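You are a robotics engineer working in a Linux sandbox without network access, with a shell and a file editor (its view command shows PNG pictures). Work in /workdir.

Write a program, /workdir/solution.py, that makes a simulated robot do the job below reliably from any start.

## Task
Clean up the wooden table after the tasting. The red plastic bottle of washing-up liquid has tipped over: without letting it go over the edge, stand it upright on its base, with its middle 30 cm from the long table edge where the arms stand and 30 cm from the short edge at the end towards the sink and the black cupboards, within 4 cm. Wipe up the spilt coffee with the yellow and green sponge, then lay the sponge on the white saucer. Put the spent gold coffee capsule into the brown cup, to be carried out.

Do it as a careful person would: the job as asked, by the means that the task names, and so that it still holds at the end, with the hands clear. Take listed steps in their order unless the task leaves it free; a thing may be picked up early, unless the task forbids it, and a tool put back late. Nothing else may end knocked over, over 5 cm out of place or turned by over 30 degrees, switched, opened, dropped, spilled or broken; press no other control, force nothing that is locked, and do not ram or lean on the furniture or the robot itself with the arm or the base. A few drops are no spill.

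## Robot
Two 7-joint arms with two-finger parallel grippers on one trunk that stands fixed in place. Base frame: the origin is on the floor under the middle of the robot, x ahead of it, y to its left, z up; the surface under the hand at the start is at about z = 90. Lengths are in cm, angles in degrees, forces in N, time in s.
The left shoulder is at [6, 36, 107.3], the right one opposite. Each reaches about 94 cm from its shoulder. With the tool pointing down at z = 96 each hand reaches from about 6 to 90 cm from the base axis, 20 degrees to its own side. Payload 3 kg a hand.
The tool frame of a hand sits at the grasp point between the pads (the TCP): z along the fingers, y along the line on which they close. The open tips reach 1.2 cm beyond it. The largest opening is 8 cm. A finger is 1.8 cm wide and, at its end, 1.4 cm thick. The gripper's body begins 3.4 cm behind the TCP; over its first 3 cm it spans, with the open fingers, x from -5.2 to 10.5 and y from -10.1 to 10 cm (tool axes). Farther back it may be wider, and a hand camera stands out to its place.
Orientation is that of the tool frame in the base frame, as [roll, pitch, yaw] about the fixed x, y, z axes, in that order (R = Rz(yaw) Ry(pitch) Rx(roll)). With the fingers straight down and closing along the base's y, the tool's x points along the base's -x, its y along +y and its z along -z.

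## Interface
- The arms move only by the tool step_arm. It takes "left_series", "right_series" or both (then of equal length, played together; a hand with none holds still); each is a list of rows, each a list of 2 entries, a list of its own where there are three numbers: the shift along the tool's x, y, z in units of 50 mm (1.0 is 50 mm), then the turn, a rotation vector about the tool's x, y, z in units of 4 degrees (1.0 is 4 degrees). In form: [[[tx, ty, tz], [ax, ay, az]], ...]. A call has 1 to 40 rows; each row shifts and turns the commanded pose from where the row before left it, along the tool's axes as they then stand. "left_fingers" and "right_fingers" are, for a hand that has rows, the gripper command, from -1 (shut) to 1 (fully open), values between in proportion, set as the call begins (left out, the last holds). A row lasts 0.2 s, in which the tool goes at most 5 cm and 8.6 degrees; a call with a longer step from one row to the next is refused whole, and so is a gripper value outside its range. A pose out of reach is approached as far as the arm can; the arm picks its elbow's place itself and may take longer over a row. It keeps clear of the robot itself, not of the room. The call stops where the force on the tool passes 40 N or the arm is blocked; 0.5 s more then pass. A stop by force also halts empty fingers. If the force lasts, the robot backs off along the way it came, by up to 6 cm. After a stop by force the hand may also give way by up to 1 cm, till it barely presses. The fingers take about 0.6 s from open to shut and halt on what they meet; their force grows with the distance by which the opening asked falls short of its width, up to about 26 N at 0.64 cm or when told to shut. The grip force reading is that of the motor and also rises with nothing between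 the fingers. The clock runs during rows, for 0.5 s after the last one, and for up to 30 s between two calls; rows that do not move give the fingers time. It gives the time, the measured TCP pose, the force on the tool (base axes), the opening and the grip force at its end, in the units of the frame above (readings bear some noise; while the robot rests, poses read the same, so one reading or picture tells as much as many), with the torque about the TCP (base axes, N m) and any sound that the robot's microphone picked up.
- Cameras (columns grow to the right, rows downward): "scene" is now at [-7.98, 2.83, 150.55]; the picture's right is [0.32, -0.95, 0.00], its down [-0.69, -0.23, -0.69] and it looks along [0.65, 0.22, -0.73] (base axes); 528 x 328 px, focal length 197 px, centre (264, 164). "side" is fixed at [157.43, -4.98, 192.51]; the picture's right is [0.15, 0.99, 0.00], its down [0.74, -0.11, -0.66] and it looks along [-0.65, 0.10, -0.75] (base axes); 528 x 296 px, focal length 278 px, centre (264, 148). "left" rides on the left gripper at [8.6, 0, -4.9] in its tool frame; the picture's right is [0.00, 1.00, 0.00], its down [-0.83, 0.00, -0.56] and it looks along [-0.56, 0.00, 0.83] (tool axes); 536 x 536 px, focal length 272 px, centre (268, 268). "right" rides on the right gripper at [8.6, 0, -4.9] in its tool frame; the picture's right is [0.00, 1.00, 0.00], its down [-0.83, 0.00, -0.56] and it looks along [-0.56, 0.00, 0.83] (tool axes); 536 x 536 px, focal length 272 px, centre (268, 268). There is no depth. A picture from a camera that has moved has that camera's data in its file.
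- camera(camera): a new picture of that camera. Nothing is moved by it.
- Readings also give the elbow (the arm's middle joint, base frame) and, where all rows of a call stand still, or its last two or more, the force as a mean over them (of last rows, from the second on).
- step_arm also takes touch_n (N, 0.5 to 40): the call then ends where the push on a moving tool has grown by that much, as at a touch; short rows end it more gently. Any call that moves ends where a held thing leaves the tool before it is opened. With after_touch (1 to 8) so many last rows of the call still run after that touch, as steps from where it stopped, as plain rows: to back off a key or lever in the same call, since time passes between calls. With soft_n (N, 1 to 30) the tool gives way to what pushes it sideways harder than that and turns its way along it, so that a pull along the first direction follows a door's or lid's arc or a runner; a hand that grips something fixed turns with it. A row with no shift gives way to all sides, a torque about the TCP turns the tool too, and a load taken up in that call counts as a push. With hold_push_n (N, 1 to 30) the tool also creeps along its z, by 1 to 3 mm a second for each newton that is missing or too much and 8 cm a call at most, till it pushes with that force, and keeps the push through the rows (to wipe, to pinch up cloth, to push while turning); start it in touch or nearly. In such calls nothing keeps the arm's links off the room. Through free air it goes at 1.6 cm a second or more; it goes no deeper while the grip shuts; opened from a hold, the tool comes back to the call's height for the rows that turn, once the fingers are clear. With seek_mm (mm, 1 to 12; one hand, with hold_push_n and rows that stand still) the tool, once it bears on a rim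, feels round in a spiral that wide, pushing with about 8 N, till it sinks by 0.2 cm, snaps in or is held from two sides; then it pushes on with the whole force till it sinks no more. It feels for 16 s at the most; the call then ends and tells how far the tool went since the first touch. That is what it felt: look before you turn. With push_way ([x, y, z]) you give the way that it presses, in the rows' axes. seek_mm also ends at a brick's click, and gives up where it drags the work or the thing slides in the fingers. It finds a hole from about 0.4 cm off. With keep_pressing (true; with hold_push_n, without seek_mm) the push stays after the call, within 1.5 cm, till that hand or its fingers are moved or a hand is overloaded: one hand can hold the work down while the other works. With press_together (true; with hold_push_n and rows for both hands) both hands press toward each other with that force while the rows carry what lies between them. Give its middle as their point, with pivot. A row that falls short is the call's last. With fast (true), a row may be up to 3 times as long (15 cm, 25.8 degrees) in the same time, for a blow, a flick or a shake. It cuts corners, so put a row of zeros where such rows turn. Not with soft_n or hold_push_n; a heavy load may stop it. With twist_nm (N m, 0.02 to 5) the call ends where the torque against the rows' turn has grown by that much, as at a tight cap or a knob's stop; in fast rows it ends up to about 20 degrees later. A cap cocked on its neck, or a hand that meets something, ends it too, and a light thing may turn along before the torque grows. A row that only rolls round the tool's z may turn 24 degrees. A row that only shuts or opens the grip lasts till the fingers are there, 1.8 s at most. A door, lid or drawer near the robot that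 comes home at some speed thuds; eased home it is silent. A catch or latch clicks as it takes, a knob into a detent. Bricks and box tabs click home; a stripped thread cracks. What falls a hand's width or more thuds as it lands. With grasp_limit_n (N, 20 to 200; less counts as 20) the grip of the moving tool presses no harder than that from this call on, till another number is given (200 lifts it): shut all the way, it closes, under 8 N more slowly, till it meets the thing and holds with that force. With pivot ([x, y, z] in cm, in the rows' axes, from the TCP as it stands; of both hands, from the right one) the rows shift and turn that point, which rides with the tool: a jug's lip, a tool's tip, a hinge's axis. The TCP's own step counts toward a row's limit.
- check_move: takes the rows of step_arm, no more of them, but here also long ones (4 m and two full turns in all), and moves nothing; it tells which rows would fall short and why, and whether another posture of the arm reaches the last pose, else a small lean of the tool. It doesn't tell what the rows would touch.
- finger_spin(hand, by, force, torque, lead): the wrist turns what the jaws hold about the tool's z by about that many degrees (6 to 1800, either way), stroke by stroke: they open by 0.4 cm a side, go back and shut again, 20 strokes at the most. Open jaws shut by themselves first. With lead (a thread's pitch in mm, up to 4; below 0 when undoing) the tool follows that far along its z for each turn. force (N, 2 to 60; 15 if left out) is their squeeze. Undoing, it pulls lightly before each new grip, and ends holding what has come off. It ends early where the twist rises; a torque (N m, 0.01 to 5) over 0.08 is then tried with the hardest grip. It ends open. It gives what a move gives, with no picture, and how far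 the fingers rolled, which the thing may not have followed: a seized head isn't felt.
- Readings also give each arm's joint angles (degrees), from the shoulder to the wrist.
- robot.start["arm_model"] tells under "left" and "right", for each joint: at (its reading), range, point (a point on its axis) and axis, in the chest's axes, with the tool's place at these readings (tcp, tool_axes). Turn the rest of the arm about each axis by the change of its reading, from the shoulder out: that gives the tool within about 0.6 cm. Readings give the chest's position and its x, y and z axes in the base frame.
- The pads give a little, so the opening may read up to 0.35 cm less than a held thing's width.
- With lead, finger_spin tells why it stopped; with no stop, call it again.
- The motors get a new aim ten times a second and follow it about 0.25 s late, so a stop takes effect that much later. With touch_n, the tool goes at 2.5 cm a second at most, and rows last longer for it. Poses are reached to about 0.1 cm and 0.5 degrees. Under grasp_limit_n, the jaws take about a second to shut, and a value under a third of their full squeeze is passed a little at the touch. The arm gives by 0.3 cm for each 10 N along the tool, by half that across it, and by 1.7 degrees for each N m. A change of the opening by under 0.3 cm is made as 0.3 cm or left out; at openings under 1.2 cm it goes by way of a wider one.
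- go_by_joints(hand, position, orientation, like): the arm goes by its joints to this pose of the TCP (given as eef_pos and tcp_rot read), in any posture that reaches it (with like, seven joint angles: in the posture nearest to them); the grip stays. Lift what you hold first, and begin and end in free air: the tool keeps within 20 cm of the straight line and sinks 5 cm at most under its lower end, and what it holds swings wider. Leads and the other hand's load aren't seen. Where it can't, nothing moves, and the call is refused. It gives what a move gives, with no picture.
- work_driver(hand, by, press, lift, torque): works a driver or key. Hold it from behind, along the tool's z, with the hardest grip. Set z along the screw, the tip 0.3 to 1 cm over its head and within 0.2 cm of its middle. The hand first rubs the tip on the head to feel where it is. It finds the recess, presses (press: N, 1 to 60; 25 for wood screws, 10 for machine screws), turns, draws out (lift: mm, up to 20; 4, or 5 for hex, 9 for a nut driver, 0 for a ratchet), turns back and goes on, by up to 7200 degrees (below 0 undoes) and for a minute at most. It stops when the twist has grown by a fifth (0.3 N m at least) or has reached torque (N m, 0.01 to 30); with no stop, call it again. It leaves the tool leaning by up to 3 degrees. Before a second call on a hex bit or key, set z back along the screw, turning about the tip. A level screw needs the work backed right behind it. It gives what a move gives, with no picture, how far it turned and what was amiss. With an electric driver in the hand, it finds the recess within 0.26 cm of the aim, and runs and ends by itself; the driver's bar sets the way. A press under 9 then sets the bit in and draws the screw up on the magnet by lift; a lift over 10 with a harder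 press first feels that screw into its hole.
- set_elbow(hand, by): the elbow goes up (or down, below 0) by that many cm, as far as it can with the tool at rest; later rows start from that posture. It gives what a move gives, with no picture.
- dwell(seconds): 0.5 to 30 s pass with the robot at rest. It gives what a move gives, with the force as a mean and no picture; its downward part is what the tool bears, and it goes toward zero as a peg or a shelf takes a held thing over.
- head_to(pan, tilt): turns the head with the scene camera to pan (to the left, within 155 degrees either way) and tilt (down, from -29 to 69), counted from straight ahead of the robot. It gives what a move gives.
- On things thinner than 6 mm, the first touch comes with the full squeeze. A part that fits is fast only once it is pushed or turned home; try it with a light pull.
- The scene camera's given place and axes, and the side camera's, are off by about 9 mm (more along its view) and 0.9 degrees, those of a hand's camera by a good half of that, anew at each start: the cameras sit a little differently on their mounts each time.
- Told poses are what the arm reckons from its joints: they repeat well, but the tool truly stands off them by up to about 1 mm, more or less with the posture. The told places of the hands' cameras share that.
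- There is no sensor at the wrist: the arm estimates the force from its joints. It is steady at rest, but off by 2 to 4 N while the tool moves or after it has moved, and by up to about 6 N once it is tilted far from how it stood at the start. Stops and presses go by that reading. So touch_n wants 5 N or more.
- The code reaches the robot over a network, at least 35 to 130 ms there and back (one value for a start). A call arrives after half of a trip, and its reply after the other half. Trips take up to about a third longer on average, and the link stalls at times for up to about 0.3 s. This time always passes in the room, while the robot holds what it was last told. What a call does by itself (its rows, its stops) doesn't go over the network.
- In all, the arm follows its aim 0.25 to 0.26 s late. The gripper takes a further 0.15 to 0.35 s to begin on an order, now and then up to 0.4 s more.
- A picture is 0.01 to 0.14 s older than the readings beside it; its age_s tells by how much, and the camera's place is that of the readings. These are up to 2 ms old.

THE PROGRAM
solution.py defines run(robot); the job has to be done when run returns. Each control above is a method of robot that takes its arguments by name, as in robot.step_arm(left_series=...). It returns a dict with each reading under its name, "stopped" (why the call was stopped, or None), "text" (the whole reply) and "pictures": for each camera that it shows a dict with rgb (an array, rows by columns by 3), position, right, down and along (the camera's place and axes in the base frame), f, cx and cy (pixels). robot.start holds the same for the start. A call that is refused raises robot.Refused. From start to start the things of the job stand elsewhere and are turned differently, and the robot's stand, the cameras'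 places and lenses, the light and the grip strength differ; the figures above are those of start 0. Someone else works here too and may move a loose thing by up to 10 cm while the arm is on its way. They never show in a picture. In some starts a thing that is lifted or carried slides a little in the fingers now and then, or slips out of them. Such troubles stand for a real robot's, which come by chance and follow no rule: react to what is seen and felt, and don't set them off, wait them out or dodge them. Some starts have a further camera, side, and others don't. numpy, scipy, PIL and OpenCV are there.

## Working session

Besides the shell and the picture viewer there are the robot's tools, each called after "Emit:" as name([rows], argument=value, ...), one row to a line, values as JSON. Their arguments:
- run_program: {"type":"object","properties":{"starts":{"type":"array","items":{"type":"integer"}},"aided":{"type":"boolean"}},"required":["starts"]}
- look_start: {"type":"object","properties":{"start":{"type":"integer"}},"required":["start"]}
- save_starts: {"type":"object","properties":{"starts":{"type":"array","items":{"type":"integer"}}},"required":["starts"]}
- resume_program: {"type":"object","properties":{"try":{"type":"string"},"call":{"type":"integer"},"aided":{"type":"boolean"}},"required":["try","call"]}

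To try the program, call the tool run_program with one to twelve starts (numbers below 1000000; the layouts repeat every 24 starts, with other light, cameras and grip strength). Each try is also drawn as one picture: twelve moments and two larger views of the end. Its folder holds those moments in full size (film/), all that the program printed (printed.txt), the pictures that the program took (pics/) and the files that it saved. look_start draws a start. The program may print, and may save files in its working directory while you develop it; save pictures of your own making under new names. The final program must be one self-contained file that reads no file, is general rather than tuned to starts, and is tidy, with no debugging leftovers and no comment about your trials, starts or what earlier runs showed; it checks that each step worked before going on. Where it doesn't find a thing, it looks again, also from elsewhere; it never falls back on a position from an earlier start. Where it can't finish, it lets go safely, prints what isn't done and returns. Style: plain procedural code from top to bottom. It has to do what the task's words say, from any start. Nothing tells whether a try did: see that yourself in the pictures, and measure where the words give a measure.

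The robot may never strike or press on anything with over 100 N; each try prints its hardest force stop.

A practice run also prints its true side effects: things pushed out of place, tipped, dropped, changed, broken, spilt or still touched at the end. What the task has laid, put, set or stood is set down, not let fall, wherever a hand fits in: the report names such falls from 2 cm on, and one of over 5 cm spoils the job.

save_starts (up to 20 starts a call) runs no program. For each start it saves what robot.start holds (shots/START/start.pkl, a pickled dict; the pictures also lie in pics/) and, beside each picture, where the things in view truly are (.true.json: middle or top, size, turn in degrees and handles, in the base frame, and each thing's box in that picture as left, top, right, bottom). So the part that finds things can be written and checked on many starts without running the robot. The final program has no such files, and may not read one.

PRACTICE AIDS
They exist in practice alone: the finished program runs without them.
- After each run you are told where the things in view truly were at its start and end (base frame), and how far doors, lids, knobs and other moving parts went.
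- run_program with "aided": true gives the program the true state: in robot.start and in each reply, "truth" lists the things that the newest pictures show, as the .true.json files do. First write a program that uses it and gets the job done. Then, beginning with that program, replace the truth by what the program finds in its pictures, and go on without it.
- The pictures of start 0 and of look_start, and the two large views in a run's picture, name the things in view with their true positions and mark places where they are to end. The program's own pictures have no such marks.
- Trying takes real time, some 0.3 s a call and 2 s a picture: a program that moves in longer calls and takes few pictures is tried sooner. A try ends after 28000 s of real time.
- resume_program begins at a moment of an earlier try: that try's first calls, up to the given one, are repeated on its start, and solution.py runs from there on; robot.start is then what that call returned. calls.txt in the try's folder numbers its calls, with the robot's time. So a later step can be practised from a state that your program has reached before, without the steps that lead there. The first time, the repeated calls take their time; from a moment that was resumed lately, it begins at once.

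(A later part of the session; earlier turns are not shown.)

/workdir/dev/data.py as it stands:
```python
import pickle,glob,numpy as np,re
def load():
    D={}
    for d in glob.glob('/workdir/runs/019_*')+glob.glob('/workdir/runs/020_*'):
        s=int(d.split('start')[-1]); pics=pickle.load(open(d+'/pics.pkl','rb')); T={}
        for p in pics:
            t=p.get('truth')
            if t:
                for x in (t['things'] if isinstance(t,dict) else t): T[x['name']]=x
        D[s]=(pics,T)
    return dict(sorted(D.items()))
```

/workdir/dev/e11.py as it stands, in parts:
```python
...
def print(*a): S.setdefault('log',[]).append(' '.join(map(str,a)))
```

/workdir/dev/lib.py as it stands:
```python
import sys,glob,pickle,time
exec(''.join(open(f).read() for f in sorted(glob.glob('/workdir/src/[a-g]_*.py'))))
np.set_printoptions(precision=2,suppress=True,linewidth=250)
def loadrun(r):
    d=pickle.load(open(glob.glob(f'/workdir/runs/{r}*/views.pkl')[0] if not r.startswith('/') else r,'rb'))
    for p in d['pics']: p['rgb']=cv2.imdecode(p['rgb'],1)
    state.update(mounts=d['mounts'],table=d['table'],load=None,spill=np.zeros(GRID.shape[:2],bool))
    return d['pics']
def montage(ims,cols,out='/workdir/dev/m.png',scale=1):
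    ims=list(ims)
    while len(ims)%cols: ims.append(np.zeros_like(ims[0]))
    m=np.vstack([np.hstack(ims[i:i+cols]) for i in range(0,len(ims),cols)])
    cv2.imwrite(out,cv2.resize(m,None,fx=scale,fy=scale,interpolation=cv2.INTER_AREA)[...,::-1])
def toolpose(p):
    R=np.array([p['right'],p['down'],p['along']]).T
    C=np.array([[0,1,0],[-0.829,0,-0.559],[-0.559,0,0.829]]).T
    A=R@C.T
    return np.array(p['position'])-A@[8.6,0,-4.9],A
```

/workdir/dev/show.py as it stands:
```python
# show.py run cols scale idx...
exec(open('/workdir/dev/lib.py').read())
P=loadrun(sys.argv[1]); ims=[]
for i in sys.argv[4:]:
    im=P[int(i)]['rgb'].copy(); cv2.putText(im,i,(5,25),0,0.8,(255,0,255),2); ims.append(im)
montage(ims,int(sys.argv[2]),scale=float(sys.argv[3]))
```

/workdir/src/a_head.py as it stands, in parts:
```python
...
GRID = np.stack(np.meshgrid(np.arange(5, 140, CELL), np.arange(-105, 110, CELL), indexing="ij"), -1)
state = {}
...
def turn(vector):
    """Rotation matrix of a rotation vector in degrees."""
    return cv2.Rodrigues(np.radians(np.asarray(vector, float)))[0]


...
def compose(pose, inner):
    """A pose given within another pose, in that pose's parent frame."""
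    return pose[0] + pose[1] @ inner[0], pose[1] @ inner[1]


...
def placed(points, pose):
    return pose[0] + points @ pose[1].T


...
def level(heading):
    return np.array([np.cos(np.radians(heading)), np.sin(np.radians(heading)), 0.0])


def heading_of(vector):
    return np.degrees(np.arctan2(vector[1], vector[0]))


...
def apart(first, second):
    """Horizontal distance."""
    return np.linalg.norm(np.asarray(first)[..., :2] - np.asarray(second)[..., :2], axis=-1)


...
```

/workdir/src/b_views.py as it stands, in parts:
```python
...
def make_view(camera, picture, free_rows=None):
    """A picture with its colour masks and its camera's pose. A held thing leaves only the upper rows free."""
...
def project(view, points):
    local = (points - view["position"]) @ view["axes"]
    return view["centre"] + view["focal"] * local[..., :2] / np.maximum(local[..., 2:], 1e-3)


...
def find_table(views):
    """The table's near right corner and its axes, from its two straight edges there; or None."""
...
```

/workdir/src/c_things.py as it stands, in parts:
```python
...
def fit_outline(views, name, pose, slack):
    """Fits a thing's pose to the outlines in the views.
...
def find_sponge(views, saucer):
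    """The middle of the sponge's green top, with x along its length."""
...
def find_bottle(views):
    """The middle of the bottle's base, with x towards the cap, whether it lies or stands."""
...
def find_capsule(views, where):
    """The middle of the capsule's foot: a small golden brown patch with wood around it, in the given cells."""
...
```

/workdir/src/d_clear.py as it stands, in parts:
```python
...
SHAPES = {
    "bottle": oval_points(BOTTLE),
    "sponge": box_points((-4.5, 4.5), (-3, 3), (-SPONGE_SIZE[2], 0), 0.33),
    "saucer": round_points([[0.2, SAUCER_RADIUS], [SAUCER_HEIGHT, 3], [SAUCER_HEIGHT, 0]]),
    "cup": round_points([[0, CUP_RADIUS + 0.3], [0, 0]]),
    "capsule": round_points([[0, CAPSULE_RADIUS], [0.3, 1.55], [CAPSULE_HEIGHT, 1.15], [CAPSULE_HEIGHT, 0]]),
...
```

View /workdir/dev/m.png

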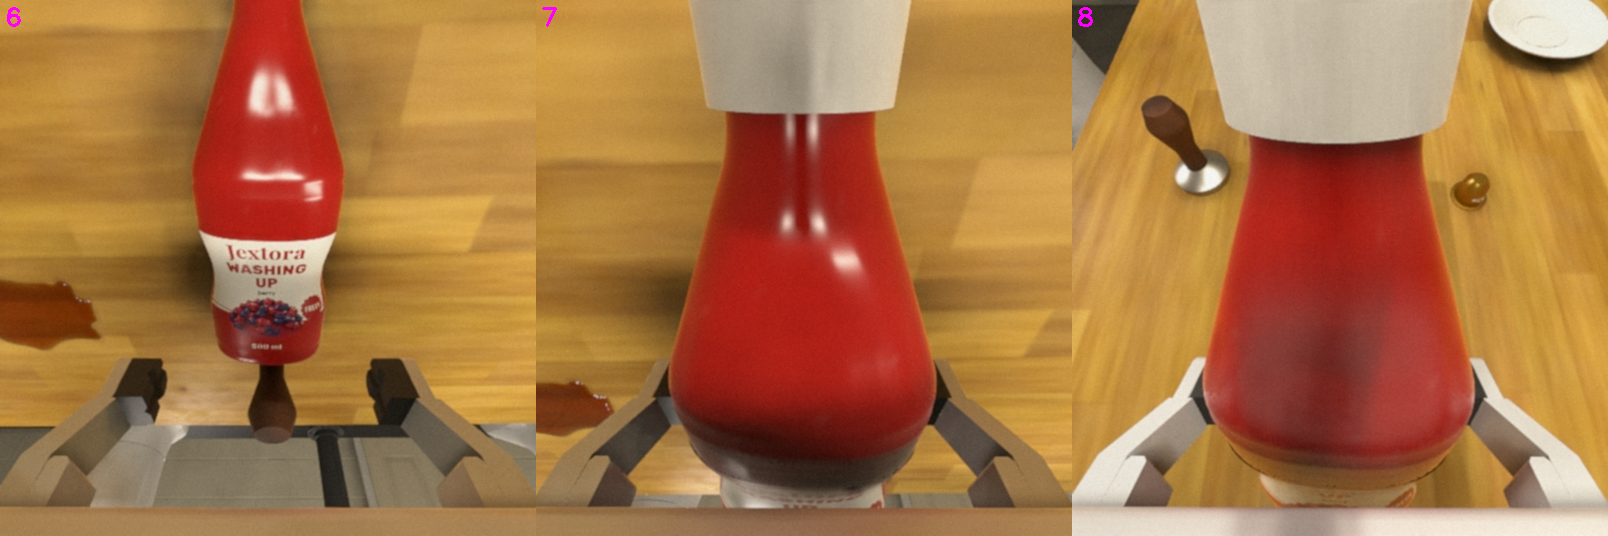

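```bash
cd /workdir && cat > dev/t13.py <<'EOF'
exec(open('/workdir/dev/lib.py').read())
P=loadrun('021_start0'); ims=[]
for i in (7,8,23,24):
    p=P[i]; v=make_view('right',p,325); tool=toolpose(p)
    T=p['truth']['washing-up liquid']; c=np.array(T['centre'])
    print(i,T,'tool',tool[0],'centre in tool',(c-tool[0])@tool[1], 'pitch',np.degrees(np.arctan2(-tool[1][2,2],tool[1][2,0])))
    im=p['rgb'].copy()
    grip=(np.array([-10.1,0,0]),turn([180,0,0]))
    pose=compose(tool,grip)
    m=np.zeros(im.shape[:2],np.uint8)
    px=project(v,placed(SHAPES['bottle'],pose)).round().astype(int)
    for x,y in px:
        if 0<=x<536 and 0<=y<536: m[y,x]=1
    m=cv2.morphologyEx(m,cv2.MORPH_CLOSE,np.ones((31,31)))
    cv2.drawContours(im,cv2.findContours(m,cv2.RETR_EXTERNAL,cv2.CHAIN_APPROX_NONE)[0],-1,(0,255,0),1)
    ims.append(im)
    mm=np.zeros_like(im); mm[v['red']]=(255,0,0); mm[v['white']]=(255,255,255); mm[v['wood']]=(120,90,0); ims.append(mm)
montage(ims,4,scale=0.75)
EOF
python3 dev/t13.py
```

```text
7 {'name': 'washing-up liquid', 'centre': [51.4, 12.9, 96.0], 'size': [7.8, 5.0, 22.5], 'yaw': -91.0, 'tilt': 90, 'foot_top_z': [93.3, 98.7]} tool [50.73 12.89 95.93] centre in tool [ 0.67 -0.02 -0.07] pitch 90.35271742101162
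8 {'name': 'washing-up liquid', 'centre': [50.7, -7.2, 103.8], 'size': [7.8, 5.0, 22.5], 'yaw': -3.0, 'tilt': 29, 'foot_top_z': [92.7, 114.9]} tool [ 50.73  -7.6  103.16] centre in tool [ 0.75 -0.04 -0.04] pitch 35.43447914723768
23 {'name': 'washing-up liquid', 'centre': [57.3, -0.8, 96.0], 'size': [7.8, 5.0, 22.5], 'yaw': -11.0, 'tilt': 90, 'foot_top_z': [93.2, 98.7]} tool [57.2  -1.85 95.75] centre in tool [ 1.05 -0.09 -0.27] pitch 91.3238490733726
24 {'name': 'washing-up liquid', 'centre': [49.8, -7.5, 105.4], 'size': [7.8, 5.0, 22.5], 'yaw': 2.0, 'tilt': 35, 'foot_top_z': [94.5, 116.3]} tool [ 49.87  -7.95 104.51] centre in tool [ 0.98 -0.09 -0.16] pitch 36.09046108666937
```

View /workdir/dev/m.png

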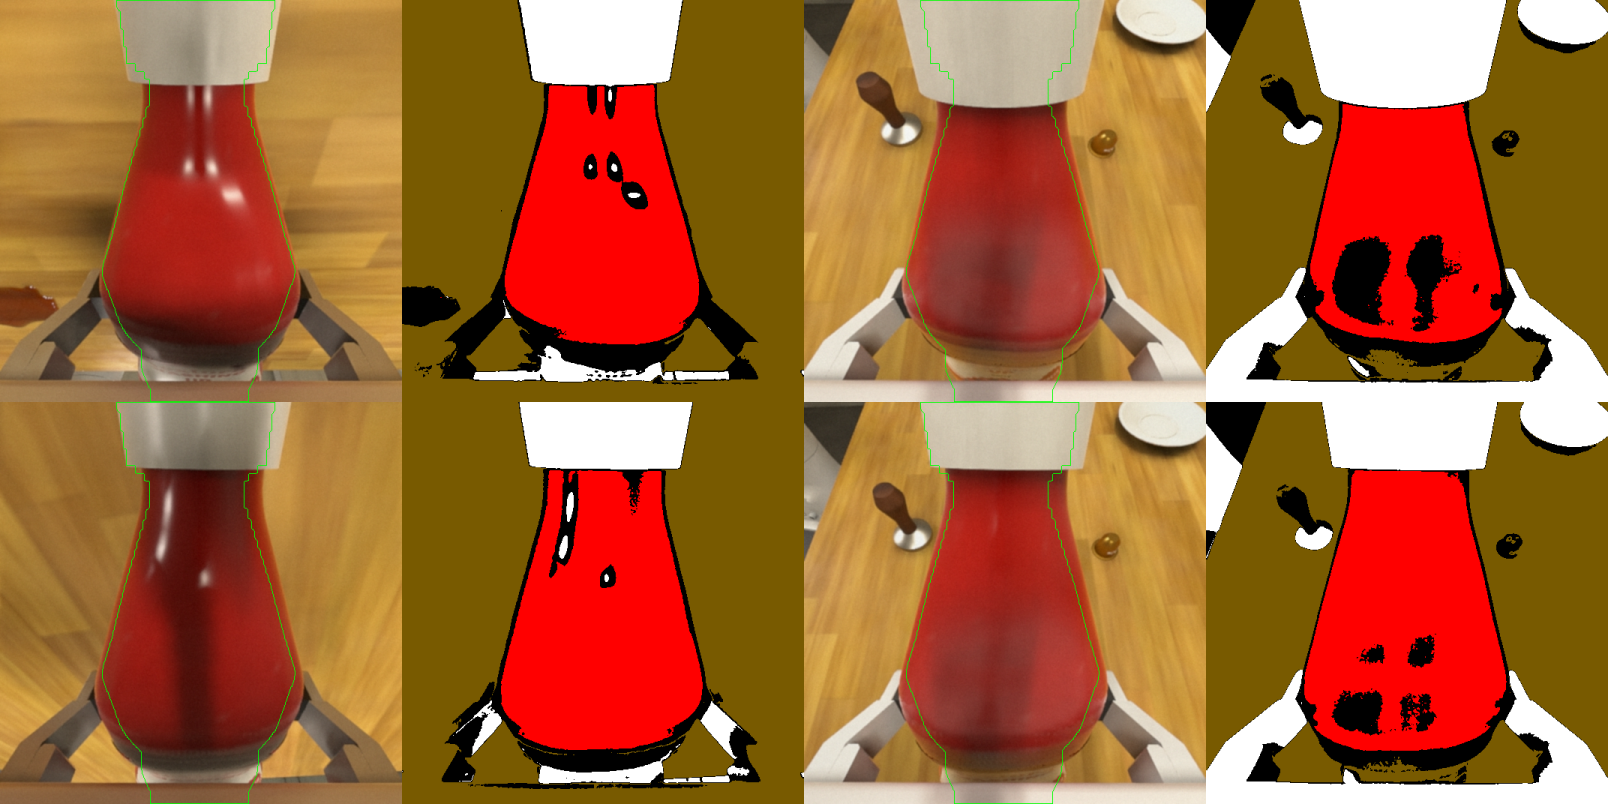

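```bash
cd /workdir && sed -n '412,432p;468,512p;540,580p;684,700p' runs/021_start0/log.txt | cut -c1-230
```

```text
      T coffee cup [98.1, 22.7, 92.9] yaw 102.0 tilt 0
  > approach
220 t494 go_by_joints {} l [ 29.3  53.4 128. ] p90 h-146 w8.0 g0.0 F[0.3 0.8 0.2]  
221 check_move ok
222 t499 step_arm {'left_series': 22} l [ 29.3  53.4 101.2] p90 h-145 w8.0 g0.1 F[-0.2  0.2 -1.1]  
  < approach 0.2s 
  > look_closer
223 camera left pic 58
  < look_closer 0.0s sponge [28.8 53.1 93.2] shift [-0.43, -0.36, 0.0]
224 t500 step_arm {'left_series': 5, 'left_fingers': 0.95, 'grasp_limit_n': 200} l [ 29.3  53.4 101.2] p90 h-145 w8.0 g0.1 F[-0.1  0.2 -1.2]  
225 t505 step_arm {'left_series': 21, 'touch_n': 7} l [28.8 53.  92.3] p90 h-145 w8.0 g0.0 F[ 0.1  0.8 -0.9]  
226 t507 step_arm {'left_series': 5, 'left_fingers': 0.050000000000000044, 'grasp_limit_n': 200} l [28.9 53.1 92.3] p90 h-145 w4.3 g6.3 F[0.1 0.8 0.4]  
227 t508 step_arm {'left_series': 6} l [28.8 53.  94.4] p90 h-145 w4.4 g6.5 F[-0.5  1.1 -1.2] STOP stopped in row 4 (left hand): the held thing left the tool; the commanded pose is now the measured one 
  > clear_away
  > put_back
  > carry
228 check_move ok
229 t514 step_arm {'left_series': 22} l [28.9 53.1 95.7] p90 h-145 w4.4 g6.8 F[-0.1  1.6 -0.7]  
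  < carry 0.4s 
230 t517 step_arm {'left_series': 15, 'touch_n': 6} l [28.9 53.1 92.1] p90 h-145 w4.4 g6.7 F[ 1.1 -0.2  2.6] STOP stopped in row 12 (left hand): the force on the tool changed by as much as was asked; the commanded pose now lies on
  > release
  > approach
250 t558 go_by_joints {} l [ 29.3  53.2 128. ] p90 h-146 w8.0 g0.2 F[-0.5  1.9 -0.8]  
251 check_move ok
252 t563 step_arm {'left_series': 22} l [ 29.4  53.3 101.2] p90 h-145 w8.0 g0.1 F[ 1.3  1.  -1.1]  
  < approach 0.2s 
  > look_closer
253 camera left pic 65
  < look_closer 0.0s sponge [28.9 53.  93.2] shift [-0.38, -0.23, 0.0]
254 t565 step_arm {'left_series': 5, 'left_fingers': 0.95, 'grasp_limit_n': 200} l [ 29.4  53.3 101.2] p90 h-145 w8.0 g0.1 F[ 1.2  1.  -1. ]  
255 t569 step_arm {'left_series': 21, 'touch_n': 7} l [28.9 53.1 92.3] p90 h-145 w8.0 g0.1 F[-0.4  1.5  0.7]  
256 t572 step_arm {'left_series': 5, 'left_fingers': 0.050000000000000044, 'grasp_limit_n': 200} l [28.9 53.1 92.3] p90 h-145 w4.4 g6.2 F[-0.1  1.7  2.2]  
257 t573 step_arm {'left_series': 6} l [29.  53.  95.8] p90 h-145 w4.4 g6.0 F[-0.1  1.4 -1.9]  
  > wipe
  > carry
258 check_move ok
259 t579 step_arm {'left_series': 22} l [40.4 25.4 95.2] p90 h-150 w4.4 g6.1 F[ 0.4  1.2 -0.8]  
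  < carry 0.5s 
  > lower_to_touch
260 t582 step_arm {'left_series': 13, 'touch_n': 6} l [40.4 25.4 92.2] p90 h-150 w4.4 g6.2 F[-0.9  1.5  1.8] STOP stopped in row 12 (left hand): the force on the tool changed by as much as was asked; the commanded pose now lies on
  < lower_to_touch 0.0s 
261 t590 step_arm {'left_series': 40, 'hold_push_n': 6} l [40.4 36.  91.7] p90 h-150 w4.4 g6.7 F[ 2.9 -2.4  6.1]  
262 t592 step_arm {'left_series': 5, 'hold_push_n': 6} l [37.6 41.  91.7] p90 h-150 w4.4 g6.9 F[ 1.9 -1.7  5.8]  
263 t593 step_arm {'left_series': 4} l [37.5 41.1 94.9] p90 h-150 w4.4 g6.1 F[ 0.2  1.8 -1.3]  
  > carry
264 check_move ok
265 t599 step_arm {'left_series': 22} l [50.3 39.6 98.9] p58 h-150 w4.4 g5.4 F[-1.9  2.3 -1.9]  
  < carry 0.4s 
266 camera left pic 66
  < wipe 0.9s coffee 0.0
  > carry
267 check_move ok
268 t604 step_arm {'left_series': 22} l [80.5 38.1 97.7] p90 h-151 w4.4 g6.0 F[-1.3  0.5 -1. ]  
  < carry 0.4s 
  > look_closer
269 camera left pic 67
  < look_closer 0.0s saucer [76.9 36.  92.3] shift [-0.0, -0.04, 0.0]
270 t606 step_arm {'left_series': 2} l [77.  36.1 97.8] p90 h-150 w4.4 g6.2 F[ 0.6  1.6 -1.4]  
  > lower_to_touch
271 t610 step_arm {'left_series': 17, 'touch_n': 6} l [77.  36.1 92.5] p90 h-150 w4.4 g6.5 F[1.3 0.7 2.9] STOP stopped in row 17 (left hand): the force on the tool changed by as much as was asked; the commanded pose now lies on th
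  < lower_to_touch 0.0s 
  > release
272 t612 step_arm {'left_series': 5, 'left_fingers': np.float64(0.7925), 'grasp_limit_n': 200} l [77.  36.  92.5] p90 h-150 w7.1 g0.2 F[ 1.9 -0.6  0.9]  
273 t614 step_arm {'left_series': 7} l [76.9 36.1 98.5] p90 h-150 w7.2 g0.1 F[-0.3  1.1 -0.4]  
  < release 0.0s 
  > clear_away
      T sponge [77.2, 36.3, 92.7] yaw None tilt None
      T saucer [77.0, 36.0, 91.0] yaw -175.0 tilt 0
      T coffee capsule [63.7, 10.3, 91.3] yaw 37.0 tilt 0
      T coffee cup [98.1, 22.7, 92.9] yaw 102.0 tilt 0
  > approach
291 t653 go_by_joints {} l [ 58.4  15.5 128. ] p70 h-138 w8.0 g0.1 F[-0.3  1.9 -0.8]  
292 check_move ok
293 t658 step_arm {'left_series': 22} l [ 65.8  12.6 100.4] p70 h-138 w8.0 g0.1 F[ 0.2  0.7 -0.1]  
  < approach 0.2s 
  > look_closer
294 camera left pic 74
  < look_closer 0.1s capsule [63.3 10.3 90. ] shift [-0.34, -0.34, 0.0]
295 t660 step_arm {'left_series': 5, 'left_fingers': 0.3999999999999999, 'grasp_limit_n': 200} l [ 65.8  12.7 100.4] p70 h-138 w5.6 g0.0 F[ 0.3  1.  -0.6]  
296 t665 step_arm {'left_series': 20, 'touch_n': 7} l [63.3 10.3 92. ] p70 h-138 w5.6 g0.1 F[ 0.7  0.3 -0.4]  
297 t668 step_arm {'left_series': 5, 'left_fingers': -1.0, 'grasp_limit_n': 20} l [63.3 10.3 92. ] p70 h-138 w2.7 g18.1 F[ 0.8  0.3 -0.5]  
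298 t669 step_arm {'left_series': 6} l [63.3 10.3 95.6] p70 h-138 w2.7 g17.6 F[-0.5  1.5 -0.8]  
  > carry
299 check_move ok
300 t678 step_arm {'left_series': 40} l [82.4 21.3 98.2] p96 h26 w2.6 g16.0 F[ 0.   1.2 -1.1]  
301 t684 step_arm {'left_series': 22} l [92.7 27.3 99.5] p42 h-31 w2.6 g15.8 F[ 0.3  1.8 -1.5]  
  < carry 0.4s 
  > look_closer
302 camera left pic 75
  < look_closer 0.0s cup [97.9 23.9 95.9] shift [0.12, -0.13, 0.0]
303 t685 step_arm {'left_series': 4} l [96.9 24.5 99.5] p42 h-31 w2.6 g16.3 F[ 0.5  2.1 -0.5]  
  > look_closer
304 camera left pic 76
  !  look_closer the cup is no longer where it was
  > clear_away
  > put_back
  > carry
305 check_move ok
306 t694 step_arm {'left_series': 40} l [67.7 15.9 96.8] p98 h150 w2.5 g17.7 F[-1.   1.4 -1.3]  
307 t699 step_arm {'left_series': 19} l [63.3 10.3 95.6] p70 h-138 w2.4 g16.4 F[-0.2  1.1 -1.1]  
  < carry 0.4s 
308 t701 step_arm {'left_series': 14, 'touch_n': 6} l [63.3 10.3 92.9] p70 h-138 w2.4 g16.5 F[0.6 2.  0.5] STOP stopped in row 9 (left hand): the force on the tool changed by as much as was asked; the commanded pose now lies on th
  > release
309 t703 step_arm {'left_series': 5, 'left_fingers': np.float64(-0.15500000000000003), 'grasp_limit_n': 200} l [63.3 10.3 92.9] p70 h-138 w3.4 g0.0 F[0.4 2.  0.4]  
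310 t706 step_arm {'left_series': 10} l [ 65.6  12.4 101.3] p70 h-138 w3.4 g0.1 F[-0.6  1.5 -0.7]  
  < release 0.0s 
  < put_back 0.4s 
366 camera left pic 92
  < look_closer 0.0s capsule [63.2 10.7 90. ] shift [-0.6, -0.08, 0.0]
367 t825 step_arm {'left_series': 5, 'left_fingers': 0.3999999999999999, 'grasp_limit_n': 200} l [ 66.4  12.7 100.5] p70 h-144 w5.6 g0.1 F[ 0.6  2.7 -0.9]  
368 t830 step_arm {'left_series': 21, 'touch_n': 7} l [63.1 10.6 92.1] p70 h-144 w5.6 g0.1 F[-0.2  2.7 -0.1]  
369 t832 step_arm {'left_series': 5, 'left_fingers': -1.0, 'grasp_limit_n': 20} l [63.1 10.6 92.1] p70 h-144 w2.7 g17.8 F[-0.1  2.8 -0.1]  
370 t834 step_arm {'left_series': 6} l [63.1 10.6 95.7] p70 h-144 w2.7 g17.9 F[-0.6  1.7 -0.1]  
  > carry
371 check_move ok
372 t840 step_arm {'left_series': 40} l [68.4 18.2 97.1] p106 h124 w1.0 g0.0 F[ 0.2  1.5 -0.5] STOP stopped in row 25 (left hand): the held thing left the tool; the commanded pose is now the measured one 
  !  carry the capsule is not in the hand
  > clear_away
373 t845 step_arm {'left_series': 21} l [ 68.3  18.1 127.9] p106 h124 w0.0 g0.0 F[-0.3  1.9 -0.7]  
374 t848 step_arm {'left_series': 5, 'left_fingers': 1.0, 'grasp_limit_n': 200} l [ 68.4  18.2 128. ] p106 h124 w8.0 g0.0 F[-0.1  1.3 -0.9]  
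375 t852 go_by_joints {} l [ 28.   62.  127.9] p80 h50 w8.0 g0.2 F[ 0.3  1.5 -0.2]  
  < clear_away 0.2s 
376 t853 go_by_joints {} l [ 36.   45.3 133.9] p72 h17 w8.0 g0.1 F[ 0.   1.2 -1.3]  
377 camera left pic 93
```

```bash
cd /workdir && python3 dev/show.py 021_start0 3 0.9 74 75 76 66 67 93; grep -n "left_series" runs/021_start0/log.txt | grep " w2\.\| w1\." | sed 's/step_arm.*} //' | cut -c1-90 | sed -n '1,60p'
```

```text
554:297 t668 l [63.3 10.3 92. ] p70 h-138 w2.7 g18.1 F[ 0.8  0.3 -0.5]  
555:298 t669 l [63.3 10.3 95.6] p70 h-138 w2.7 g17.6 F[-0.5  1.5 -0.8]  
558:300 t678 l [82.4 21.3 98.2] p96 h26 w2.6 g16.0 F[ 0.   1.2 -1.1]  
559:301 t684 l [92.7 27.3 99.5] p42 h-31 w2.6 g15.8 F[ 0.3  1.8 -1.5]  
564:303 t685 l [96.9 24.5 99.5] p42 h-31 w2.6 g16.3 F[ 0.5  2.1 -0.5]  
572:306 t694 l [67.7 15.9 96.8] p98 h150 w2.5 g17.7 F[-1.   1.4 -1.3]  
573:307 t699 l [63.3 10.3 95.6] p70 h-138 w2.4 g16.4 F[-0.2  1.1 -1.1]  
575:308 t701 l [63.3 10.3 92.9] p70 h-138 w2.4 g16.5 F[0.6 2.  0.5] STOP stopped in row 9 
622:334 t758 l [63.8 10.6 92. ] p80 h1 w2.6 g18.0 F[-0.7  1.8  0.1]  
623:335 t760 l [63.8 10.7 95.6] p80 h1 w2.6 g17.7 F[-1.4  1.9 -0.4]  
626:337 t766 l [92.3 26.6 99.5] p42 h-25 w2.6 g16.6 F[-0.3  2.7 -1.5]  
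631:339 t767 l [96.8 24.5 99.5] p42 h-26 w2.6 g16.5 F[-0.4  3.3 -1.1]  
639:342 t774 l [63.8 10.6 95.5] p80 h1 w2.6 g16.5 F[ 0.1  1.2 -1.5]  
641:343 t776 l [63.8 10.6 92.2] p80 h1 w2.6 g16.2 F[-0.2  2.1 -0.6] STOP stopped in row 10
688:369 t832 l [63.1 10.6 92.1] p70 h-144 w2.7 g17.8 F[-0.1  2.8 -0.1]  
689:370 t834 l [63.1 10.6 95.7] p70 h-144 w2.7 g17.9 F[-0.6  1.7 -0.1]  
692:372 t840 l [68.4 18.2 97.1] p106 h124 w1.0 g0.0 F[ 0.2  1.5 -0.5] STOP stopped in row 
736:396 t890 l [70.  13.1 92.1] p70 h-19 w2.6 g18.1 F[ 1.   2.5 -1.2]  
737:397 t892 l [70.  13.1 95.6] p70 h-19 w2.6 g17.5 F[ 0.1  1.6 -1.7]  
740:399 t897 l [92.8 26.4 99.5] p37 h-26 w2.6 g17.6 F[-0.1  2.4 -0.1]  
745:401 t899 l [97.5 24.1 99.5] p37 h-25 w2.6 g17.1 F[ 0.1  3.5 -1. ]  
753:404 t905 l [70.  13.1 95.6] p70 h-19 w2.6 g17.4 F[0.7 0.7 0. ]  
755:405 t908 l [70.  13.1 92.1] p70 h-19 w2.6 g17.3 F[0.5 0.9 0.5] STOP stopped in row 12 
802:431 t961 l [70.1 13.1 92.1] p70 h-19 w2.6 g17.9 F[-0.4  0.9 -1.8]  
803:432 t963 l [70.1 13.  95.6] p70 h-19 w2.6 g18.0 F[ 0.6  2.5 -1.3]  
806:434 t968 l [92.8 26.5 99.6] p37 h-25 w2.6 g17.7 F[-0.8  3.3 -0.5]  
811:436 t970 l [97.5 24.2 99.7] p37 h-25 w2.6 g18.0 F[-1.   2.6 -2. ]  
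819:439 t975 l [70.  13.2 95.6] p70 h-20 w2.6 g17.9 F[0.2 1.7 0.5]  
821:440 t978 l [70.1 13.2 92.1] p70 h-20 w2.6 g17.5 F[ 0.9  1.9 -0.3] STOP stopped in row 
868:466 t1027 l [70.1 13.2 92. ] p70 h-20 w2.7 g17.6 F[-0.6  1.4  0.9]  
869:467 t1029 l [70.  13.3 95.6] p70 h-20 w2.7 g17.7 F[-0.3  1.3 -0.1]  
872:469 t1035 l [92.9 26.5 99.5] p37 h-25 w2.6 g16.8 F[-1.3  2.9 -0.8]  
877:471 t1036 l [97.5 24.1 99.5] p37 h-25 w2.6 g16.0 F[ 0.   1.4 -1.3]  
885:474 t1042 l [70.  13.4 95.6] p70 h-20 w2.6 g17.1 F[ 0.   1.1 -0.4]  
887:475 t1045 l [70.1 13.5 92.2] p70 h-20 w2.6 g16.3 F[0.7 2.3 0.1] STOP stopped in row 11
```

View /workdir/dev/m.png

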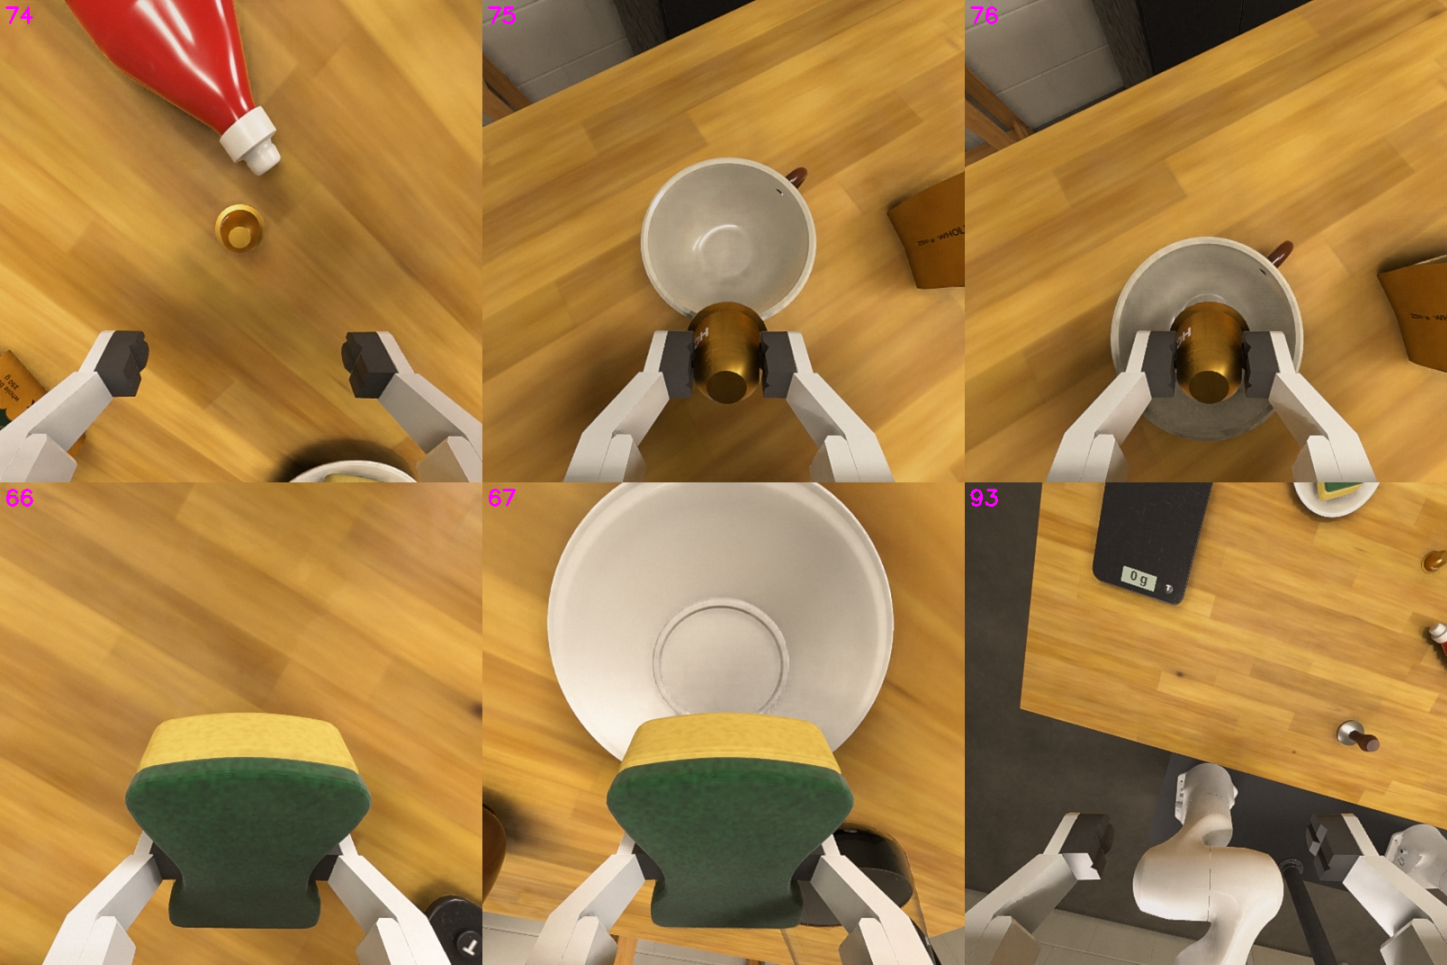

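```bash
cd /workdir && python3 dev/show.py 021_start0 3 0.7 15 22 58; cat > /tmp/a.py <<'EOF'
exec(open('/workdir/dev/lib.py').read())
P=loadrun('021_start0'); print(state['mounts'])
for i in (12,15,16,19,22): print(i,P[i]['truth']['washing-up liquid'])
EOF
python3 /tmp/a.py; cat dev/e11.py; cat dev/t6.py dev/t5.py
```

```text
{'left': array([-0.14, -0.39,  0.  ,  0.26, -0.29, -0.11]), 'right': array([ 0.11, -0.26, -0.87, -0.01, -0.15, -0.11])}
12 {'name': 'washing-up liquid', 'centre': [51.0, -2.1, 92.5], 'size': [7.8, 5.0, 22.5], 'yaw': -2.0, 'tilt': 90, 'foot_top_z': [89.8, 95.2]}
15 {'name': 'washing-up liquid', 'centre': [51.0, -2.1, 92.5], 'size': [7.8, 5.0, 22.5], 'yaw': -2.0, 'tilt': 90, 'foot_top_z': [89.8, 95.2]}
16 {'name': 'washing-up liquid', 'centre': [57.0, -2.3, 92.5], 'size': [7.8, 5.0, 22.5], 'yaw': -11.0, 'tilt': 90, 'foot_top_z': [89.8, 95.2]}
19 {'name': 'washing-up liquid', 'centre': [57.0, -2.3, 92.5], 'size': [7.8, 5.0, 22.5], 'yaw': -11.0, 'tilt': 90, 'foot_top_z': [89.8, 95.2]}
22 {'name': 'washing-up liquid', 'centre': [57.0, -2.3, 92.5], 'size': [7.8, 5.0, 22.5], 'yaw': -11.0, 'tilt': 90, 'foot_top_z': [89.8, 95.2]}
SH={'left':np.array([6,36.]),'right':np.array([6,-36.])}
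def go(h,p,R):
    p=np.array(p,float); d=p[:2]-SH[h]; az=np.degrees(np.arctan2(d[1],d[0])); sg=1 if h=='right' else -1
    hd=np.degrees(np.arctan2(R[1,0]+R[1,2],R[0,0]+R[0,2]))
    q7=(-180+sg*(az-hd)+205)%360-205
    q,e=ik(h,p,R,[sg*az,10,0,100,0,90,q7])
    return joints(h,p,R,q)
def az(h,p):
    d=np.array(p[:2])-SH[h]; return np.degrees(np.arctan2(d[1],d[0]))
def park(h):
    p=[28,62 if h=='left' else -62,128]; go(h,p,frame(az(h,p),80))
def run(robot):
    S['robot']=robot; note(robot.start); S['model']=robot.start['arm_model']
    import time
    S['pics']=[]
    for c,p in robot.start['pictures'].items():
        if c=='side': continue
        p=dict(p); p['cam']=c; p['truth']=robot.start.get('truth'); p['tag']='start'
        if c in SH: p['tcp'],p['R']=pose(c)
        S['pics'].append(p)
    T=truth('tasting table')['top']
    park('right')
    for h,sg in (('left',1),('right',-1)):
        y=T[1]+sg*22; p=[6+np.sqrt(74**2-(y-SH[h][1])**2),y,134]
        go(h,p,frame(az(h,p),56)); shot(h)['tag']='far'
        p=[T[0]-33,T[1]+sg*24,134]
        go(h,p,frame(az(h,p),60)); shot(h)['tag']='near'
        park(h)
    shot('scene')['tag']='scene'
    B=truth('washing-up liquid'); b=np.array(B['centre']); hd=B['yaw']+90
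    g=b+frame(hd,0)[:,2]*(7-11.25); 
    go('right',[g[0],g[1],120],frame(hd,90)); move('right',[g[0],g[1],102]); shot('right')['tag']='bottle'; move('right',[g[0],g[1],122]); park('right')
    c=np.array(truth('sponge')['centre'])
    go('left',[c[0],c[1],120],frame(az('left',c)+40,90)); move('left',[c[0],c[1],101]); shot('left')['tag']='sponge'; move('left',[c[0],c[1],122]); park('left')
    c=np.array(truth('coffee capsule')['centre']); h=min(SH,key=lambda h:np.linalg.norm(c[:2]-SH[h]))
    D=np.linalg.norm(c[:2]-SH[h]); R=frame(az(h,c),75 if D<80 else 52); g=c-R[:,2]*(11 if D<80 else 17)
    if go(h,np.r_[g[:2]-frame(az(h,c),0)[:2,2]*5,120],R): move(h,g,touch_n=6); shot(h)['tag']='capsule'
    pickle.dump(S['pics'],open('pics.pkl','wb'))
    pickle.dump((S['log'],S['model']),open('log.pkl','wb'))
def print(*a): S.setdefault('log',[]).append(' '.join(map(str,a)))
import sys; sys.path.insert(0,'dev')
from data import *
from mont import mont
D=load()
ims=[];lab=[]
for s in map(int,sys.argv[2:]):
    pics,T=D[s]
    for i in eval(sys.argv[1]):
        ims.append(np.ascontiguousarray(pics[i]['rgb'][...,::-1])); lab.append(f'{s}/{i}')
mont(ims,'dev/m.png',4,0.9,lab)
import sys,time; sys.path.insert(0,'dev')
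from data import *
for f in ('a_head','b_views','c_things'): exec(open(f'src/{f}.py').read())
np.set_printoptions(precision=2,suppress=True,linewidth=250)
D=load(); M=pickle.load(open('dev/mounts.pkl','rb'))
_peak=peak; PK=[]
def peak(v,z):
    s,m=_peak(v,z); PK.append((s,(v*(apart(GRID,m)>12)).max())); return s,m
def f(x): return 'None' if x is None else ' '.join('%5.2f'%v for v in np.atleast_1d(x))
for s,(pics,T) in D.items():
    state['mounts']=M[s]; V=[make_view(p['cam'],p) for p in pics]; S=V[3:7]; state['table']=find_table(S); PK.clear()
    t0=time.time(); cup=find_cup(S); sa=find_saucer(S,cup); sp=find_sponge(S); b=find_bottle(S); spill=find_spill(S)
    where=~ndimage.binary_dilation(spill,disc(1))&(apart(GRID,cup[0])>7)
    ca=find_capsule(S,where); t1=time.time()
    c=lambda n: np.array(T[n]['centre'])
    h=np.array(T['coffee cup']['handles'][0])-c('coffee cup'); h[2]=0; cc=c('coffee cup')-1.3*h/np.linalg.norm(h)
    def berr(b):
        if b is None: return None
        e=(b[0]+b[1][:,0]*11.25-c('washing-up liquid'))@b[1]; return np.r_[e,heading_of(b[1][:,0])-T['washing-up liquid']['yaw']-90,np.degrees(b[1][2,0])]
    b2=b and fit_bottle([V[8]],b); sp2=sp and fit_sponge([V[9]],sp); ca2=ca and find_capsule([V[10]],apart(GRID,ca[0])<5)
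    print(s,'cup',f((cup[0]-cc)[:2]),'| sa',f(sa and np.r_[sa[0]-c('saucer'),np.degrees(np.arccos(sa[1][2,2]))]),'| sp',f(sp and sp[0]-c('sponge')),f(sp2 and (sp2[0]-c('sponge'))),'| cap',f(ca and (ca[0]-c('coffee capsule'))[:2]),f(ca2 and (ca2[0]-c('coffee capsule'))[:2]),'%.1fs'%(t1-t0))
    print('      b',f(berr(b)),'|',f(berr(b2)),'spill %.0f'%(spill.sum()/4),'peaks',' '.join('%.2f/%.2f'%p for p in PK))
```

View /workdir/dev/m.png

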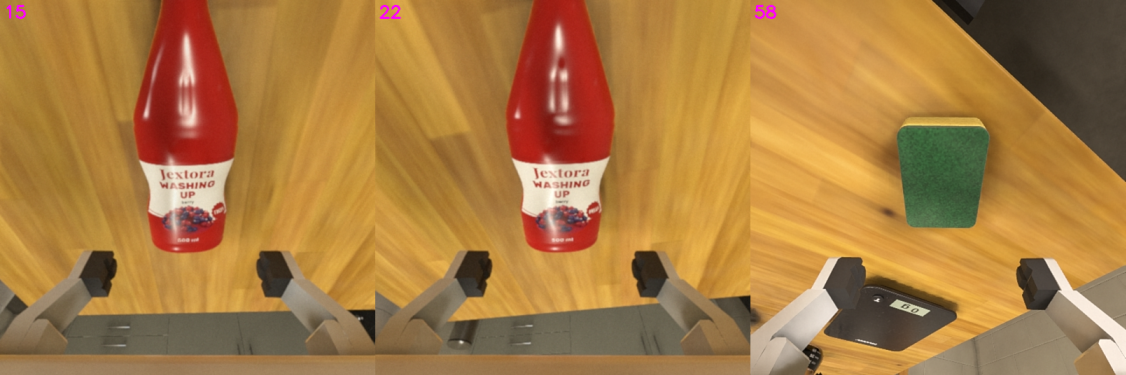

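```bash
cd /workdir && cat > dev/t14.py <<'EOF'
exec(open('/workdir/dev/lib.py').read())
sys.path.insert(0,'dev')
from data import load
D=load(); M=pickle.load(open('dev/mounts.pkl','rb')); E=[]; ims=[]
for s,(pics,T) in D.items():
    state.update(mounts=M[s],load=None); V=[make_view(p['cam'],p) for p in pics]; S=V[3:7]; state['table']=find_table(S)
    c=lambda n: np.array(T[n]['centre'])
    row=[]
    sp=find_sponge(S+V[1:3],None)
    def rel(e,p):
        R=toolpose(p)[1]; h=heading_of(R[:,0]+R[:,2]); return [e@level(h),e@level(h+90)]
    if sp is not None:
        a,sp2=fit_outline([V[9]],'sponge',sp,[1,1,0,0,0,5]); row+=rel(sp[0]-c('sponge'),pics[9])+rel(sp2[0]-c('sponge'),pics[9])
    else: row+=[np.nan]*4
    ca=find_capsule(S,apart(GRID,c('coffee capsule'))<5)
    if len(V)>10:
        ca2=find_capsule([V[10]],apart(GRID,ca[0])<4); row+=rel(ca[0]-c('coffee capsule'),pics[10])+rel(ca2[0]-c('coffee capsule'),pics[10])
        v=V[10]; x,y=project(v,c('coffee capsule')).astype(int); sl=np.s_[max(y-45,0):max(y-45,0)+90,x-45:x+45]
        mm=np.zeros_like(v['rgb']); mm[v['wood']]=(120,90,0); mm[v['gold']]=(255,255,0)
        ims+=[v['rgb'][sl],mm[sl]]
    else: row+=[np.nan]*4
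    b=find_bottle(S); a,b2=fit_outline([V[8]],'bottle',b,[1,1,0,0,0,5])
    for x in (b,b2): row+=rel(x[0]+x[1][:,0]*11.25-c('washing-up liquid'),pics[8])
    print(s,pics[10]['cam'][0] if len(V)>10 else '-',np.array(row)); E.append(row)
print(np.nanmean(E,0)); print(np.nanstd(E,0))
montage(ims,12,scale=1.5)
EOF
python3 dev/t14.py
```

```text
16 l [ 0.12  0.02  0.32  0.04 -0.25  0.1   0.32  0.32  0.26  0.01  0.28  0.03]
17 l [  nan   nan   nan   nan  0.11  0.09  0.14  0.12  0.2  -0.14  0.25  0.03]
18 r [ 0.13 -0.11  0.2   0.07 -0.19 -0.15 -0.13 -0.02  0.25  0.04  0.25  0.12]
19 l [ 0.08 -0.01  0.29  0.01  0.11 -0.04  0.2   0.12  0.24  0.09  0.39  0.02]
20 r [-0.09 -0.3   0.1  -0.03  0.15  0.27  0.41  0.1   0.27  0.08  0.26  0.08]
21 l [ 0.24  0.03  0.33  0.02 -0.33  0.11  0.36  0.12  0.05 -0.08  0.18 -0.21]
22 r [-0.22 -0.08  0.19  0.05 -0.15  0.1   0.02 -0.15  0.13 -0.11  0.26 -0.09]
23 l [-0.24 -0.18  0.15  0.03 -0.09  0.19  0.25  0.04  0.47  0.    0.24  0.04]
24 l [-0.02 -0.05  0.17  0.03 -0.34  0.11  0.03  0.23  0.21  0.09  0.18  0.09]
25 l [-0.17 -0.15  0.18  0.13  0.09 -0.13  0.38  0.13  0.25  0.    0.26  0.03]
26 l [ 0.19 -0.07  0.3  -0.01  0.2  -0.07 -0.15  0.27  0.2  -0.02 -0.08  0.02]
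27 l [-0.14 -0.2   0.31 -0.08 -0.44 -0.27  0.33 -0.14  0.24 -0.08  0.24 -0.15]
28 l [-0.24  0.04  0.11  0.06  0.18 -0.09  0.11  0.19  0.13 -0.05  0.38 -0.04]
29 r [ 0.12  0.1   0.24 -0.03 -0.1  -0.3  -0.29 -0.19  0.13 -0.03  0.21 -0.04]
30 r [-0.07 -0.25  0.17  0.01 -0.47  0.3   0.27  0.21  0.44  0.05  0.31  0.15]
31 l [ 0.23 -0.08  0.28 -0.09 -0.02 -0.29  0.41  0.24  0.21  0.03  0.24 -0.06]
32 l [-0.02  0.01  0.19  0.14 -0.28 -0.19  0.08 -0.06  0.14  0.04  0.24  0.01]
33 l [ 0.05 -0.02  0.29  0.06 -0.04 -0.32  0.08  0.02  0.1  -0.07  0.18 -0.12]
34 l [ 0.03 -0.03  0.22  0.03 -0.17  0.27  0.1   0.17  0.33 -0.02  0.44 -0.14]
35 r [-0.08 -0.41  0.27 -0.23 -0.36  0.17 -0.46  0.05  0.09 -0.06  0.15 -0.08]
36 l [-0.15 -0.26  0.3  -0.07  0.25 -0.53  0.52  0.04  0.39 -0.01  0.1  -0.  ]
37 r [ 0.06 -0.38  0.49  0.1  -0.09  0.18  0.17  0.27  0.36 -0.16  0.23  0.04]
38 r [ 0.28 -0.1   0.37 -0.03 -0.3  -0.16 -0.38  0.11  0.6   0.16  1.21  0.35]
39 r [ 0.06 -0.01  0.16  0.09 -0.24 -0.06  0.38 -0.06  0.24  0.06  0.28  0.08]
[ 0.01 -0.11  0.24  0.01 -0.11 -0.03  0.13  0.09  0.25 -0.01  0.28  0.01]
[0.15 0.13 0.09 0.08 0.21 0.22 0.26 0.14 0.13 0.08 0.22 0.11]
```

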